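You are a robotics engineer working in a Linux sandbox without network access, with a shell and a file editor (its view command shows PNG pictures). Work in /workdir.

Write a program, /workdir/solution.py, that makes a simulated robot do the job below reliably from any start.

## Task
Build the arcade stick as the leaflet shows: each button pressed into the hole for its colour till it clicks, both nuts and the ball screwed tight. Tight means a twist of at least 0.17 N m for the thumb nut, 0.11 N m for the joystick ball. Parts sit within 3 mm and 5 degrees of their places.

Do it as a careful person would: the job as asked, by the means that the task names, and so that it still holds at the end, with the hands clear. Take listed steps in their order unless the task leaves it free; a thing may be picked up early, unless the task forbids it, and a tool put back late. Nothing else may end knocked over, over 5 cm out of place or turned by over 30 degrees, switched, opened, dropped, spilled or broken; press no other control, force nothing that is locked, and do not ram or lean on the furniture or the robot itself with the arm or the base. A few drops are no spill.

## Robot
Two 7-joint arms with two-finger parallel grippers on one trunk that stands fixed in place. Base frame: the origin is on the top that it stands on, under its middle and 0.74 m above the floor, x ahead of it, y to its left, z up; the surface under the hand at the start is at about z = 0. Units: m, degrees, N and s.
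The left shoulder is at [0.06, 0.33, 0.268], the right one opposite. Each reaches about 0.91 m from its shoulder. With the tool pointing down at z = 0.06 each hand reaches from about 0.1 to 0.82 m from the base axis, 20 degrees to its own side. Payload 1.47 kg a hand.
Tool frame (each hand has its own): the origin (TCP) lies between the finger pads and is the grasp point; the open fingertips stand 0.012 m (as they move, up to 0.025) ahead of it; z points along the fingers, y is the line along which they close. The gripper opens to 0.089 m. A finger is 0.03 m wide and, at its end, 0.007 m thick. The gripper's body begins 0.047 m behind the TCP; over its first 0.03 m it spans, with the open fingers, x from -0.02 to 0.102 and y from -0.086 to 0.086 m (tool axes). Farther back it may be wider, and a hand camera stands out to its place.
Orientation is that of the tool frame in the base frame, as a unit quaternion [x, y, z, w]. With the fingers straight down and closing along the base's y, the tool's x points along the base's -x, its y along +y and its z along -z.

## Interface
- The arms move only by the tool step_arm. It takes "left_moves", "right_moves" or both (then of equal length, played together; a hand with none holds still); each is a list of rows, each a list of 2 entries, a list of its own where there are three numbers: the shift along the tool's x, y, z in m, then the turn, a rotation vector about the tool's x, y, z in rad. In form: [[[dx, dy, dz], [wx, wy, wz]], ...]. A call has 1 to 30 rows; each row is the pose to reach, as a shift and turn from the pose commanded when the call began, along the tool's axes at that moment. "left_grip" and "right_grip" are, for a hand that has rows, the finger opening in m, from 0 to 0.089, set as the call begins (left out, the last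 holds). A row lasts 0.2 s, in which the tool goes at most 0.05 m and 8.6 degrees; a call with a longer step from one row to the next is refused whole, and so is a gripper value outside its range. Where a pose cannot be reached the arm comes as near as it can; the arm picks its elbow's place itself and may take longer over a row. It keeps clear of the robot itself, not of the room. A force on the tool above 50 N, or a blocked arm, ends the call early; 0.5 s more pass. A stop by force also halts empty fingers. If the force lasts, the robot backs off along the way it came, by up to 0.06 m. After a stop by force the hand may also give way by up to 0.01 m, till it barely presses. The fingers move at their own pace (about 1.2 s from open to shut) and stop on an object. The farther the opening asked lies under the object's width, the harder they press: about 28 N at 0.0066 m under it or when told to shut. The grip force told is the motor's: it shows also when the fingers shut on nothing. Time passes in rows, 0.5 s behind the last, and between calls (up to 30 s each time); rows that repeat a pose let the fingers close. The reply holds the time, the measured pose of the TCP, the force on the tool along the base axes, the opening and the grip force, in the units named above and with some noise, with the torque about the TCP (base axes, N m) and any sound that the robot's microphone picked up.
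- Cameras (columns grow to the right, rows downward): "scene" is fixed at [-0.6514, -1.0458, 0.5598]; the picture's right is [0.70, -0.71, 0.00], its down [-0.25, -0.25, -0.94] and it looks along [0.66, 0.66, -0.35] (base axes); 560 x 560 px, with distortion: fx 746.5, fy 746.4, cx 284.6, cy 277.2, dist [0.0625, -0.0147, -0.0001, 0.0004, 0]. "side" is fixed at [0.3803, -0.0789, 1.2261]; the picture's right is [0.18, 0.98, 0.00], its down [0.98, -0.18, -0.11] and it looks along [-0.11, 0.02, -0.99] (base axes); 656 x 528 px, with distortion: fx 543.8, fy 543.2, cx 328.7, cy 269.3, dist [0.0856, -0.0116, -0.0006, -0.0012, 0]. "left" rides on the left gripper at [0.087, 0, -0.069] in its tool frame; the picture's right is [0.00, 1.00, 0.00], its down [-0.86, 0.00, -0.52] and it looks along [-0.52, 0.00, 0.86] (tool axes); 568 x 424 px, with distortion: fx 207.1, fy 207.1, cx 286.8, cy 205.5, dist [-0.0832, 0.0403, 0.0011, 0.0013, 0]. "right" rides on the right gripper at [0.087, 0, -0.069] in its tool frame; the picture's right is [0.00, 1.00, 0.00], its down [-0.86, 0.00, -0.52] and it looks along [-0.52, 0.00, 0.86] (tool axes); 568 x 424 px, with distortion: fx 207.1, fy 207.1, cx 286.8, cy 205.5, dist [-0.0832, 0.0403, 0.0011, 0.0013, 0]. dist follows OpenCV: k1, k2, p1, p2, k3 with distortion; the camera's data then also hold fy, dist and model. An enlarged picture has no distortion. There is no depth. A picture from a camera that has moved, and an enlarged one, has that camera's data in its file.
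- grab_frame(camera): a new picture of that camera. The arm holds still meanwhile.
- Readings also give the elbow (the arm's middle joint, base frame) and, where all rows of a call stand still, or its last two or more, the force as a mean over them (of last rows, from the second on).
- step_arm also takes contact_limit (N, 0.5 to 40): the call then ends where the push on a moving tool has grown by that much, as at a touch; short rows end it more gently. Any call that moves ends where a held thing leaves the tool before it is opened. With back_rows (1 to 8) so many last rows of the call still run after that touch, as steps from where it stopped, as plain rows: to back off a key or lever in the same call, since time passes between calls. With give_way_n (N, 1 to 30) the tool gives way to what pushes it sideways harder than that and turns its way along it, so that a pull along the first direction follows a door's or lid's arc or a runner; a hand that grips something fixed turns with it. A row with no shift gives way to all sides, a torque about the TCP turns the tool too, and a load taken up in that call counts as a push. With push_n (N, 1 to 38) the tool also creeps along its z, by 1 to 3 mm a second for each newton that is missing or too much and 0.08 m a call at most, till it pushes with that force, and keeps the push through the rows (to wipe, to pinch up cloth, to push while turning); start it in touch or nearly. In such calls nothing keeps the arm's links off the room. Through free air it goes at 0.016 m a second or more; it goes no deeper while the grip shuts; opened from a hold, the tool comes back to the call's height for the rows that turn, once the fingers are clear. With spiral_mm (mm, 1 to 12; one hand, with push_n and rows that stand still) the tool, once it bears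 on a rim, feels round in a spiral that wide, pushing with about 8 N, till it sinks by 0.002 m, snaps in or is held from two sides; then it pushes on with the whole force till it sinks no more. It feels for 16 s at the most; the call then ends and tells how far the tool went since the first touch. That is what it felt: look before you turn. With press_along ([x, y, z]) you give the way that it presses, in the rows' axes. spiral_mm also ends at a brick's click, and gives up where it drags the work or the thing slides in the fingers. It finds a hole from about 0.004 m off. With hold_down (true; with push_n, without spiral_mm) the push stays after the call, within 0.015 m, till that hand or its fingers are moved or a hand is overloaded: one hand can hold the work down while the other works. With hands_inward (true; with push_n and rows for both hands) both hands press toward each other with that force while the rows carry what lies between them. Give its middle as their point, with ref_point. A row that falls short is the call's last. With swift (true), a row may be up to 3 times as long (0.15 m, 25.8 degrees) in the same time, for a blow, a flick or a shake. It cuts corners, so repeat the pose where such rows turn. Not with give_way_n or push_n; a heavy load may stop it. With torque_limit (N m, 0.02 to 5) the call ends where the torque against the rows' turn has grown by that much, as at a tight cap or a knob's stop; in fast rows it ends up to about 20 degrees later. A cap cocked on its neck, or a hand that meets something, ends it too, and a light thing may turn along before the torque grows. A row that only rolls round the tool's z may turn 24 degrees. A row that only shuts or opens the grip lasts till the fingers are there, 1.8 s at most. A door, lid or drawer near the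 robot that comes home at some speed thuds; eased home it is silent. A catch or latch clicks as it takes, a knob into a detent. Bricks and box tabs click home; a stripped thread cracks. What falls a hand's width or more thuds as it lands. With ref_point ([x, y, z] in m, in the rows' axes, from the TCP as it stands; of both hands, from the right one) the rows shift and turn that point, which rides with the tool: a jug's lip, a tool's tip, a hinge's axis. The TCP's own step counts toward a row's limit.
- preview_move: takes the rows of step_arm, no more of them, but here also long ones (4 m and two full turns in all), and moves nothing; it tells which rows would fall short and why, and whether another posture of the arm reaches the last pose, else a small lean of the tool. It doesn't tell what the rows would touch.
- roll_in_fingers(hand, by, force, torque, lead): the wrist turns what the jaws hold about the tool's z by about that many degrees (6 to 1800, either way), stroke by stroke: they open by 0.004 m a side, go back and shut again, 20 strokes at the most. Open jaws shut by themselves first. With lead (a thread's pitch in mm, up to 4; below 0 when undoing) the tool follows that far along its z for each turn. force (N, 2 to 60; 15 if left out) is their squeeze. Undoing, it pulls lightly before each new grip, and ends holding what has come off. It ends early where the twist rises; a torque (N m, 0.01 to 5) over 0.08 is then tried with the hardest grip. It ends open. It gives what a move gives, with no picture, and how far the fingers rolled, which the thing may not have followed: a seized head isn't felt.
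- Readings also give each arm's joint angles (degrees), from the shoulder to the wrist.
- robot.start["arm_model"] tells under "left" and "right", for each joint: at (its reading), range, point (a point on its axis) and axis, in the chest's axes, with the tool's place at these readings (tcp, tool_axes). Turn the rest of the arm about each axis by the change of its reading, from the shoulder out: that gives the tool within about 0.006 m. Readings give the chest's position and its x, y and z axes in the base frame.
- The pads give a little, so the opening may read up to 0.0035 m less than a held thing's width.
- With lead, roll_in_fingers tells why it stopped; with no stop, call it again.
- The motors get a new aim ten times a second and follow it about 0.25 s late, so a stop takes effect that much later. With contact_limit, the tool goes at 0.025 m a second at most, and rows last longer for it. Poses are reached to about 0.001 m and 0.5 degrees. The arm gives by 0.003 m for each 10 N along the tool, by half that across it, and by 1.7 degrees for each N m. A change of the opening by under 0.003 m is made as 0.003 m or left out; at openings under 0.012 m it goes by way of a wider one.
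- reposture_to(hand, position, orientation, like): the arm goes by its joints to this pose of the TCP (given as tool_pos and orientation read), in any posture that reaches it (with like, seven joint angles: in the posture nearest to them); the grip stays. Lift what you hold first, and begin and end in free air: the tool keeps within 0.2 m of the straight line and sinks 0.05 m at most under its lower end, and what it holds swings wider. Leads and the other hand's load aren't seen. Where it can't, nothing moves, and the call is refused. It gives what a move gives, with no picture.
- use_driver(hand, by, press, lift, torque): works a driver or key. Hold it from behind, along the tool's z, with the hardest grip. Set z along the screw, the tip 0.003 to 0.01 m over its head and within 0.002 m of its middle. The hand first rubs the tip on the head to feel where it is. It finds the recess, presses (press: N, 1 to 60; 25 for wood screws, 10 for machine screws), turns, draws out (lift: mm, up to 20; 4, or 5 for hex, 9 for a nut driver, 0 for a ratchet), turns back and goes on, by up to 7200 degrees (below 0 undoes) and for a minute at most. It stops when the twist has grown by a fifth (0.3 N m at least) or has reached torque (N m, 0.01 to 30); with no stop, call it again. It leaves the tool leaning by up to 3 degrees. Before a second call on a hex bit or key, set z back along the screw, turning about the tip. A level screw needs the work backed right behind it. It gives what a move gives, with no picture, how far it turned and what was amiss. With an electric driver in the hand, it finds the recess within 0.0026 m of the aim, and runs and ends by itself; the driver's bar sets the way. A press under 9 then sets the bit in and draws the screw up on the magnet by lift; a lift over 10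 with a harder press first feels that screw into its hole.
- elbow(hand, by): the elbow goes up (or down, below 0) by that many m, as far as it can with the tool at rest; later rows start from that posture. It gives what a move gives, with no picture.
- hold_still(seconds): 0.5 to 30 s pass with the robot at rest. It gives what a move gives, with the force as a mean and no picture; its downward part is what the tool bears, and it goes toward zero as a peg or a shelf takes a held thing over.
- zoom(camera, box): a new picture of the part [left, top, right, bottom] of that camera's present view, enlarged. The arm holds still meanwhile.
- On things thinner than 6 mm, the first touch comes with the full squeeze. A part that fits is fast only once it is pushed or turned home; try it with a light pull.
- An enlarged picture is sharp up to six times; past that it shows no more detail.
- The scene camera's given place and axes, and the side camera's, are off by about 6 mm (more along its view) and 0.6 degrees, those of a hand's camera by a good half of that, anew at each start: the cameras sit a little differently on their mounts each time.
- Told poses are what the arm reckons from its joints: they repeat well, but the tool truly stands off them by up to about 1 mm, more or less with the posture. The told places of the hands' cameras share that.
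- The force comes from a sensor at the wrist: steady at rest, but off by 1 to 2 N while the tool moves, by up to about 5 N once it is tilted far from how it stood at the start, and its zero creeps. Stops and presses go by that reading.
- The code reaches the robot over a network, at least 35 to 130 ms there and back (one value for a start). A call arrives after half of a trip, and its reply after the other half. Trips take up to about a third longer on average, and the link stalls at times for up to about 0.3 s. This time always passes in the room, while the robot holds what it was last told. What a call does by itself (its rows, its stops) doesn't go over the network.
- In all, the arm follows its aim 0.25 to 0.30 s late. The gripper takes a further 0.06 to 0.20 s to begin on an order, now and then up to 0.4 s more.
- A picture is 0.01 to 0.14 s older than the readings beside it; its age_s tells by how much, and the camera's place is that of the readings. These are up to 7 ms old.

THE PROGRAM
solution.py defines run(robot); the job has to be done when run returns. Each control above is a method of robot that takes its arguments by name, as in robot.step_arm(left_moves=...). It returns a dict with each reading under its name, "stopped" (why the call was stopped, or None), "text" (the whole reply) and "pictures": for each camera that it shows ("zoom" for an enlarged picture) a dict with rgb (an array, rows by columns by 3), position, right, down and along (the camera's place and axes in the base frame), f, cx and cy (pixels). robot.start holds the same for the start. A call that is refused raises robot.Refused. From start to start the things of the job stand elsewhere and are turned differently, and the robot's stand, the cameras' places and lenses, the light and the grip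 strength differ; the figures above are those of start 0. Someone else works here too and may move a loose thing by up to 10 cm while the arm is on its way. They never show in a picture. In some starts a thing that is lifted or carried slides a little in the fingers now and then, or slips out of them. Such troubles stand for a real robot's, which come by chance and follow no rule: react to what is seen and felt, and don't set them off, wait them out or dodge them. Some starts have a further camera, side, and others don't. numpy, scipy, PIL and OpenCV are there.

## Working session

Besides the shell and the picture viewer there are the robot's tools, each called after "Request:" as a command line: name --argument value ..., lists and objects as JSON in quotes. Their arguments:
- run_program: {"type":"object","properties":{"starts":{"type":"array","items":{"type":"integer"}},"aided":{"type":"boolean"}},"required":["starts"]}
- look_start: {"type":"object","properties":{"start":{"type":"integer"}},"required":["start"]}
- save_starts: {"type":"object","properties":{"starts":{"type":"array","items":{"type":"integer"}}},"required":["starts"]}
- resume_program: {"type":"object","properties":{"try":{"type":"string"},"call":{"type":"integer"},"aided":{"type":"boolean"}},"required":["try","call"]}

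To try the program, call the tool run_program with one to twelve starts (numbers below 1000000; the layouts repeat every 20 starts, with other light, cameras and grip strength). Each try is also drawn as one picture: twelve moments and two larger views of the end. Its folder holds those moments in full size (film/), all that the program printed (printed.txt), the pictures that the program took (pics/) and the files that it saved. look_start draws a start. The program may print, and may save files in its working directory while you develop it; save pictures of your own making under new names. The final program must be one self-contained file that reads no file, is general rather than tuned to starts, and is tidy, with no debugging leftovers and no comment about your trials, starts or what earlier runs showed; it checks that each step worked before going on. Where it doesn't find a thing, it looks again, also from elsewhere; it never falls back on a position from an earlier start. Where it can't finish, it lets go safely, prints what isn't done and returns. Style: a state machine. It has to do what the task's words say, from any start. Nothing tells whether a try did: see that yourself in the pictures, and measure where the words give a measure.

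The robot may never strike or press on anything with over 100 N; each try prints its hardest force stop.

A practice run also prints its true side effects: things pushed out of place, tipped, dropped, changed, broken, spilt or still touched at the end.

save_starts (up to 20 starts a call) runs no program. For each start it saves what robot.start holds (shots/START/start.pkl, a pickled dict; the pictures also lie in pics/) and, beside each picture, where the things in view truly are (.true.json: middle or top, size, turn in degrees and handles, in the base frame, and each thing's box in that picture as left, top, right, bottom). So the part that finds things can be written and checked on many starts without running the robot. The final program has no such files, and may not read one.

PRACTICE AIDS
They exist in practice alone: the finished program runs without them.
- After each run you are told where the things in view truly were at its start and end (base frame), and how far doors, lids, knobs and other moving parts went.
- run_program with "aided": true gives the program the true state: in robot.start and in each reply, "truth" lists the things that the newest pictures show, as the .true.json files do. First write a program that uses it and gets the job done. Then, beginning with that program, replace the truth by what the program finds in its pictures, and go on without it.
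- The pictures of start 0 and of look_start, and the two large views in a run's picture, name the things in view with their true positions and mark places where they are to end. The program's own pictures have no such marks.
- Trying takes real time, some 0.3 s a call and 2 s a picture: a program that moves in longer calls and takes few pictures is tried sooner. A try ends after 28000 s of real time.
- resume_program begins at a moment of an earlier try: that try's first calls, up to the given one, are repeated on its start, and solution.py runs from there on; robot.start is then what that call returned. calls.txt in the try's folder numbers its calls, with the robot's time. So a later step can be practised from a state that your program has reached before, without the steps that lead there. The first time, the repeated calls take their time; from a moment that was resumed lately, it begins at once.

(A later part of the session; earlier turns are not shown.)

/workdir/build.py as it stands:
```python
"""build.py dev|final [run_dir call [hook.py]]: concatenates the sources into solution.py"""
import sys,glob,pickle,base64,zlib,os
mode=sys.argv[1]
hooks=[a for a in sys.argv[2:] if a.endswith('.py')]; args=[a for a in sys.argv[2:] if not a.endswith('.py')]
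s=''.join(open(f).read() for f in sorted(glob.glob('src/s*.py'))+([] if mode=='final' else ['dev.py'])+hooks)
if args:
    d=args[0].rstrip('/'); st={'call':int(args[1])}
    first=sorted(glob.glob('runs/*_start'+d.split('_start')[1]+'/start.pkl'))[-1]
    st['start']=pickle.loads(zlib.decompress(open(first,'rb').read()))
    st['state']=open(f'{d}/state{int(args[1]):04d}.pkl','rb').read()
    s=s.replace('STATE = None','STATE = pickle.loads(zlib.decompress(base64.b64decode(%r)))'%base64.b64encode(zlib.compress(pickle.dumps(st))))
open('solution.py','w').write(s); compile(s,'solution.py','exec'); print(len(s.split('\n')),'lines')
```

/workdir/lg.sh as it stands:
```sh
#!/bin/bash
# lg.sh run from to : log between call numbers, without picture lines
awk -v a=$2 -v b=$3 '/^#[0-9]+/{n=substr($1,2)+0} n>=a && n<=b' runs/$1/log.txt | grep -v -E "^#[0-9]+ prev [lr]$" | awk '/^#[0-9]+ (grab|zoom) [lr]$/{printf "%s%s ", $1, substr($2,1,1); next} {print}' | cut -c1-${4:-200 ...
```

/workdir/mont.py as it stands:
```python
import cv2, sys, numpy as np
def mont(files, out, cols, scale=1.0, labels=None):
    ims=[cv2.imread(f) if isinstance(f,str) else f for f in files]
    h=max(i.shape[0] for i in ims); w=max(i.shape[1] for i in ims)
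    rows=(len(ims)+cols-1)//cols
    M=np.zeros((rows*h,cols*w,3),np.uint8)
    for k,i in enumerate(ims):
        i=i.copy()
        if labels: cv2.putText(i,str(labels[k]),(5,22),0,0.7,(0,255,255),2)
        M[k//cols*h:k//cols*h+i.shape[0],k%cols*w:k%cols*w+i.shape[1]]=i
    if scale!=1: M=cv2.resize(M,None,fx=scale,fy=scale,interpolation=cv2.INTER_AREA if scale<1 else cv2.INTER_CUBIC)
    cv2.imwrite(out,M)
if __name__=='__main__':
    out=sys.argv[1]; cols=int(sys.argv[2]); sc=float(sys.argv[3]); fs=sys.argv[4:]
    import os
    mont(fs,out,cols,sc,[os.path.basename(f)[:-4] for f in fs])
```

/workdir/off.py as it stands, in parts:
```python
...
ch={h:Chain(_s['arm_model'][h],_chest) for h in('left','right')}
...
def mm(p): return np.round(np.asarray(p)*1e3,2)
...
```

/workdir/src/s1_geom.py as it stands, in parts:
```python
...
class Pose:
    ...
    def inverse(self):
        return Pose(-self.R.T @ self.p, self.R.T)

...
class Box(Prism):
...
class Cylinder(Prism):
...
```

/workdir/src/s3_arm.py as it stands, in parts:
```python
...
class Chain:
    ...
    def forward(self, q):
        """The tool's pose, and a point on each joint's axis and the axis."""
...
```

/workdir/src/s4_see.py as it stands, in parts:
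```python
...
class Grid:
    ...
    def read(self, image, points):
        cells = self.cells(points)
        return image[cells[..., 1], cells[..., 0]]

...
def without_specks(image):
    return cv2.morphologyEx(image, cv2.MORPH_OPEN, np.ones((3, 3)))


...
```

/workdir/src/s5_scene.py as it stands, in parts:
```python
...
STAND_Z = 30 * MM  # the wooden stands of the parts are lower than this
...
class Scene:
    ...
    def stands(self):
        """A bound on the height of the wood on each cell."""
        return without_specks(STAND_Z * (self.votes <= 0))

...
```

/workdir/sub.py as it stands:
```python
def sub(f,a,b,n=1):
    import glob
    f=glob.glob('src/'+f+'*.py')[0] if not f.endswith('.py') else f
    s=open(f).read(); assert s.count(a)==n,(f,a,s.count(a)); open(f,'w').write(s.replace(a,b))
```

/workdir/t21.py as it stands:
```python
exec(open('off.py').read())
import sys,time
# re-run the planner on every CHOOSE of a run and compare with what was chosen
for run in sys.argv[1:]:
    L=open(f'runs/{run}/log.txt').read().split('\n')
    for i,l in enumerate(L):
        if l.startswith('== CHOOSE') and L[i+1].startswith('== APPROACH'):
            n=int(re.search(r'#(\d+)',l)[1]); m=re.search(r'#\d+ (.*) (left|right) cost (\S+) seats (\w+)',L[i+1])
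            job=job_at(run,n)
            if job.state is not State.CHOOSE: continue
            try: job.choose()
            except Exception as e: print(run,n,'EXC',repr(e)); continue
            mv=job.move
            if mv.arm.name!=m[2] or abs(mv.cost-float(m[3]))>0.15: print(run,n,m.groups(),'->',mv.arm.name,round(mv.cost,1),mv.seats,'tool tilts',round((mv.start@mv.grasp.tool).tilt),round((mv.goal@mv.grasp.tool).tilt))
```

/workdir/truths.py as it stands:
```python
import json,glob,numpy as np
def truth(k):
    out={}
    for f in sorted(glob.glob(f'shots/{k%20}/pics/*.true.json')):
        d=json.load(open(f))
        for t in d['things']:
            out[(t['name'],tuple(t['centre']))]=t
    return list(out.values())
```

```bash
cd /workdir && ./lg.sh 066_start187 585 700 190 | grep -v "fit " | head -60; grep -l "leant" runs/*/log.txt | tr '\n' ' '; grep -h "leant" runs/0[3-6]*/log.txt | cut -c1-220; python3 - <<'E'
exec(open('/workdir/off.py').read())
c=ch['right']; T,P,A=c.forward(np.array([0,0,0,120,0,60,0.]))
for p,a in zip(P,A): print(mm(T.inverse()(p)),(T.R.T@a).round(2))
E
```

```text
#585 1121s repo l  p 417.4,190.4,200.1 q 51,6,-1,127,-48,88,141 F -1,-1,1 w 44.0/0 
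#587 1123s step l  p 482.1,165.1,116.9 q 48,26,-3,115,-51,81,144 F -0,-1,1 w 44.0/0 
== LOCATE after #587 
#590 1128s step l lim=8 p 482.0,165.5,60.2 q 48,33,-3,114,-52,76,149 F -0,-1,1 w 44.0/0 
!! TROUBLE locate the thumb nut is not where it was
== RECOVER after #591 
#592 1130s step l  p 482.2,165.3,119.8 q 48,26,-3,115,-51,81,144 F -0,-1,1 w 44.0/0 
== SEARCH after #592 
#594 1132s step l  p 417.0,190.6,200.2 q 51,7,-1,127,-49,89,141 F -0,-1,1 w 44.0/0 
#595 1135s repo l  p 489.4,187.8,200.4 q 30,-1,-12,123,-0,58,0 F -1,-0,0 w 44.0/0 
#596g #597z >>  add thumb nut [489.  187.1  12.6] yaw -104.9 tilt 89.5
== CHOOSE after #597 
== APPROACH after #597 thumb nut right cost 9.2 seats False stance 0/0 from [489.  187.1  12.6] yaw -109.8 tilt 89.5 to [470. 100.   0.] yaw 77.6 tilt 0.0
#599 1145s step l  p 459.2,197.1,200.3 q 30,-7,-11,130,-2,58,2 F -1,-0,1 w 44.0/0 
#600 1147s repo l  p 398.4,502.6,330.4 q -26,-20,-1,120,-0,80,0 F -1,-1,1 w 44.0/0 
#601 1150s repo r  p 331.7,-9.6,199.5 q 43,-24,3,159,120,25,-134 F 0,-0,0 w 44.9/0 
#603 1154s step r  p 481.3,165.1,117.3 q 42,28,6,111,129,25,-146 F -0,-0,-0 w 44.9/0 
== LOCATE after #603 
#607 1160s step r lim=8 p 485.1,164.3,47.4 q 41,38,2,111,138,38,-159 F -0,0,-0 w 44.9/0 
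== PICK after #608 
#609 1162s step r lim=6 p 485.6,165.5,23.4 q 42,41,2,110,140,39,-161 F -0,-1,1 w 44.9/0 stopped in row 2 (right hand): TOUCH
!! TROUBLE pick the fingers met something on their way to the thumb nut
== RECOVER after #609 
#610 1164s step r  p 485.2,165.4,83.5 q 42,33,3,112,136,34,-155 F -0,-0,0 w 44.9/0 
== SEARCH after #610 
#612 1167s step r  p 336.2,-8.1,200.6 q 40,-23,2,160,124,32,-141 F -0,0,0 w 44.9/0 
#613 1171s repo r  p 220.4,-674.9,330.0 q -66,-19,0,119,0,80,0 F -0,-1,0 w 44.9/0 
#614 1173s repo l  p 489.6,188.2,200.8 q 14,-2,4,123,0,58,-0 F -1,-1,1 w 44.0/0 
#615g #616z >>  add thumb nut [489.1 187.   12.5] yaw -124.8 tilt 89.4
== CHOOSE after #616 
== APPROACH after #616 thumb nut left cost 9.7 seats False stance 0/0 from [489.1 187.   12.5] yaw 70.3 tilt 89.4 to [490. 200.   0.] yaw -87.4 tilt 0.0
#618 1182s step l  p 459.2,197.9,200.5 q 14,-8,4,130,1,58,-1 F -0,-1,1 w 44.0/0 
#619 1185s repo l  p 441.2,186.3,199.7 q 31,-4,4,129,-31,68,-59 F -1,-1,1 w 44.0/0 
#621 1187s step l  p 483.2,171.3,121.2 q 30,11,3,125,-36,58,-54 F -1,-1,1 w 44.0/0 
== LOCATE after #621 
#624 1191s step l lim=8 p 483.0,172.8,64.7 q 33,18,-1,126,-40,51,-48 F -1,-1,1 w 44.0/0 
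== PICK after #625 
#626 1194s step l lim=6 p 482.7,171.1,31.1 q 34,23,-1,125,-42,49,-44 F -1,-1,1 w 44.0/0 
#627 1196s step l grip=0.0 p 482.7,171.1,31.1 q 34,23,-1,125,-42,49,-44 F -1,-1,1 w 23.1/28 
#628 1197s step l lim=12 p 482.6,171.5,38.0 q 34,22,-1,125,-42,50,-45 F -1,-1,0 w 23.1/28 
== CARRY after #629 
#631 1202s step l  p 485.4,175.4,158.4 q 18,2,2,127,0,51,-12 F -1,-1,0 w 23.1/28 
#632 1207s step l  p 489.9,181.5,38.2 q 29,17,-8,130,-4,35,116 F -1,-0,0 w 23.1/28 
#633 1210s step l  p 490.6,181.8,31.0 q 55,47,-19,97,-29,81,145 F -1,-1,0 w 23.1/28 
== SET_DOWN after #633 
#634 1211s step l lim=4 p 490.3,181.5,25.1 q 55,48,-19,97,-28,81,145 F -1,-1,1 w 23.1/28 stopped in row 1 (left hand): TOUCH
#635 1213s step l grip=0.0301 p 490.3,181.6,25.1 q 55,48,-19,97,-28,81,145 F -1,-1,0 w 30.4/0 
#636 1214s step l  p 490.0,181.5,70.2 q 56,42,-20,98,-29,84,143 F -1,-1,1 w 30.4/0 
== SEARCH after #636 
#638 1217s step l  p 373.7,221.7,199.8 q 65,9,-20,123,-34,97,148 F -1,-1,1 w 30.4/0 
#639 1220s repo l  p 490.1,199.8,199.6 q 18,-2,-1,124,0,58,-0 F -1,-1,0 w 30.4/0 
#640g #641z >>  add thumb nut [487.7 200.8  -0.9] yaw 0.0 tilt 0.0
== CHOOSE after #641 
== APPROACH after #641 thumb nut left cost 1.1 seats True stance 0/0 from [487.7 200.8  -0.9] yaw 90.0 tilt 0.0 to [237.6 -73.   49.1] yaw -162.4 tilt 0.0
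#643 1224s step l  p 462.5,208.4,199.7 q 18,-7,-1,130,-0,58,-0 F -0,-0,0 w 30.4/0 
#644 1226s step l grip=0.0445 p 462.6,208.4,199.7 q 18,-7,-1,130,-0,58,-0 F -1,-0,0 w 44.4/0 
#645 1228s repo l  p 462.5,208.1,200.4 q 22,-8,-5,130,-1,58,-73 F -1,-0,0 w 44.4/0 
#647 1230s step l  p 488.2,200.7,118.3 q 22,5,-5,131,1,44,-74 F -1,-0,0 w 44.4/0 
== LOCATE after #647 
#650 1235s step l lim=8 p 487.7,202.5,63.6 q 16,11,1,133,0,35,-73 F -1,-0,1 w 44.4/0 
runs/034_start86/log.txt runs/066_start187/log.txt #401 750s step l  p 429.3,246.9,51.7 q -79,81,52,118,-161,-38,45 F -1,-2,-0 w 27.1/28 the left wrist leant on something, up to 40 N stopped in row 5 (left hand): the arm was blocked
#407 753s step l  p 431.8,246.9,54.3 q -78,79,50,118,-157,-38,41 F -2,-2,-0 w 27.1/28 the left wrist leant on something, up to 59 N hardest press of base, trunk or arm so far: 55 N stopped in row 2 (left hand): the arm w
#410 755s step l  p 434.3,246.8,55.8 q -76,78,49,118,-154,-39,37 F -1,-2,-0 w 27.1/28 the left wrist leant on something, up to 43 N hardest press of base, trunk or arm so far: 55 N stopped in row 3 (left hand): the arm w
#411 756s step l lim=8 p 433.9,246.9,61.3 q -77,77,50,119,-154,-39,38 F -2,-2,-1 w 27.1/28 the left wrist leant on something, up to 5 N hardest press of base, trunk or arm so far: 55 N
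#412 758s step l lim=4 p 435.7,247.1,56.0 q -76,78,49,118,-153,-39,36 F -2,-2,-0 w 27.1/28 the left wrist leant on something, up to 53 N hardest press of base, trunk or arm so far: 55 N stopped in row 1 (left hand): the 
#550 1056s step r lim=6 p 478.0,85.9,47.0 q 23,54,5,79,50,80,-134 F -0,-0,0 w 44.9/0 the right wrist leant on something, up to 25 N stopped in row 2 (right hand): the arm was blocked
[-463.91   -0.13  -57.93] [ 0.  0. -1.]
[-463.91   -0.13  -57.93] [ 0. -1. -0.]
[-463.84   -0.08 -350.91] [-0.  0. -1.]
[-411.34   -0.07 -350.98] [ 0. -1. -0.]
[ -76.01   -0.03 -246.74] [0.87 0.   0.5 ]
[ -76.01   -0.03 -246.74] [ 0. -1. -0.]
[  -0.03   -0.03 -149.8 ] [-0.  0.  1.]
```

```bash
cd /workdir && cat > e4.py <<'E'
from sub import sub
sub('s1',"Box(0.05, 0, 0.07, 0.04, -0.055, -0.047, (5, 2)), Cylinder(0, 0, 0.1, -0.2, -0.13, 10)]","Box(0.05, 0, 0.07, 0.04, -0.055, -0.047, (5, 2)),\n              Cylinder(0, 0, 0.1, -0.2, -0.13, 10), Cylinder(0, 0, 0.09, -0.28, -0.24, 8)]")
sub('s5','''    def stands(self):
        """A bound on the height of the wood on each cell."""
        return without_specks(STAND_Z * (self.votes <= 0))
''','''    def bounds(self):
        """How high the stands and unknown things may be on each cell."""
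        return cv2.morphologyEx(np.maximum(self.heights, STAND_Z * (self.votes <= 0)), cv2.MORPH_OPEN, np.ones((3, 3)))
''')
sub('s5',"without_specks(np.maximum(self.heights, STAND_Z * (self.votes <= 0))))","self.bounds())")
sub('s4','''def without_specks(image):
    return cv2.morphologyEx(image, cv2.MORPH_OPEN, np.ones((3, 3)))


''','')
sub('s6',"self.scene.stands()","self.scene.bounds()")
E
python3 e4.py; (timeout 550 python3 t21.py 064_start180 064_start181 064_start182 064_start183 064_start184 064_start185 064_start186 > my/o1.txt 2>&1 &  timeout 550 python3 t21.py 063_start172 063_start173 063_start177 063_start178 063_start179 057_start168 057_start170 > my/o2.txt 2>&1; wait); cat my/o1.txt my/o2.txt
```

```text
064_start181 130 ('joystick', 'left', '8.4', 'True') -> left 13.8 False tool tilts 165 165
064_start181 769 ('sleeve', 'left', '8.2', 'True') -> right 8.7 False tool tilts 150 150
064_start183 708 ('teal button', 'left', '10.1', 'False') -> left 10.4 False tool tilts 165 112
064_start186 553 ('teal button', 'right', '11.0', 'False') -> left 11.6 False tool tilts 150 150
063_start177 497 ('start button', 'left', '13.8', 'False') -> left 19.6 False tool tilts 164 180
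063_start177 521 ('start button', 'left', '4.9', 'False') -> left 6.1 False tool tilts 165 111
063_start178 371 ('start button', 'left', '5.0', 'True') -> left 5.9 False tool tilts 150 150
063_start178 620 ('purple button', 'right', '9.7', 'False') -> right 13.1 False tool tilts 165 112
057_start168 297 ('thumb nut', 'left', '4.9', 'True') -> left 7.8 False tool tilts 165 165
057_start170 824 ('washer', 'right', '11.2', 'False') -> left 11.6 True tool tilts 180 180
057_start170 941 ('washer', 'right', '11.4', 'False') -> left 12.0 True tool tilts 180 180
057_start170 962 ('washer', 'right', '11.8', 'False') -> left 11.9 True tool tilts 180 180
057_start170 982 ('washer', 'left', '12.4', 'False') -> left 11.9 True tool tilts 180 180
057_start170 1000 ('washer', 'right', '14.1', 'False') -> left 17.0 True tool tilts 180 180
057_start170 1019 ('washer', 'left', '17.9', 'False') -> left 17.4 True tool tilts 180 180
057_start170 1035 ('washer', 'right', '18.0', 'False') -> left 19.0 True tool tilts 180 180
057_start170 1071 ('washer', 'right', '21.4', 'False') -> left 22.0 True tool tilts 180 180
057_start170 1091 ('washer', 'right', '21.9', 'False') -> left 21.9 True tool tilts 180 180
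057_start170 1110 ('washer', 'left', '22.4', 'False') -> left 22.0 True tool tilts 180 180
057_start170 1128 ('washer', 'right', '24.4', 'False') -> left 27.7 True tool tilts 180 180
```

```bash
cd /workdir && cp -r src bak/src_067 && python3 build.py dev && wc -l solution.py src/*
```

```text
2628 lines
  2627 solution.py
   489 src/s1_geom.py
   281 src/s2_models.py
   269 src/s3_arm.py
   305 src/s4_see.py
   119 src/s5_scene.py
   283 src/s6_plan.py
   207 src/s7_pilot.py
   574 src/s8_job.py
  5154 total
```

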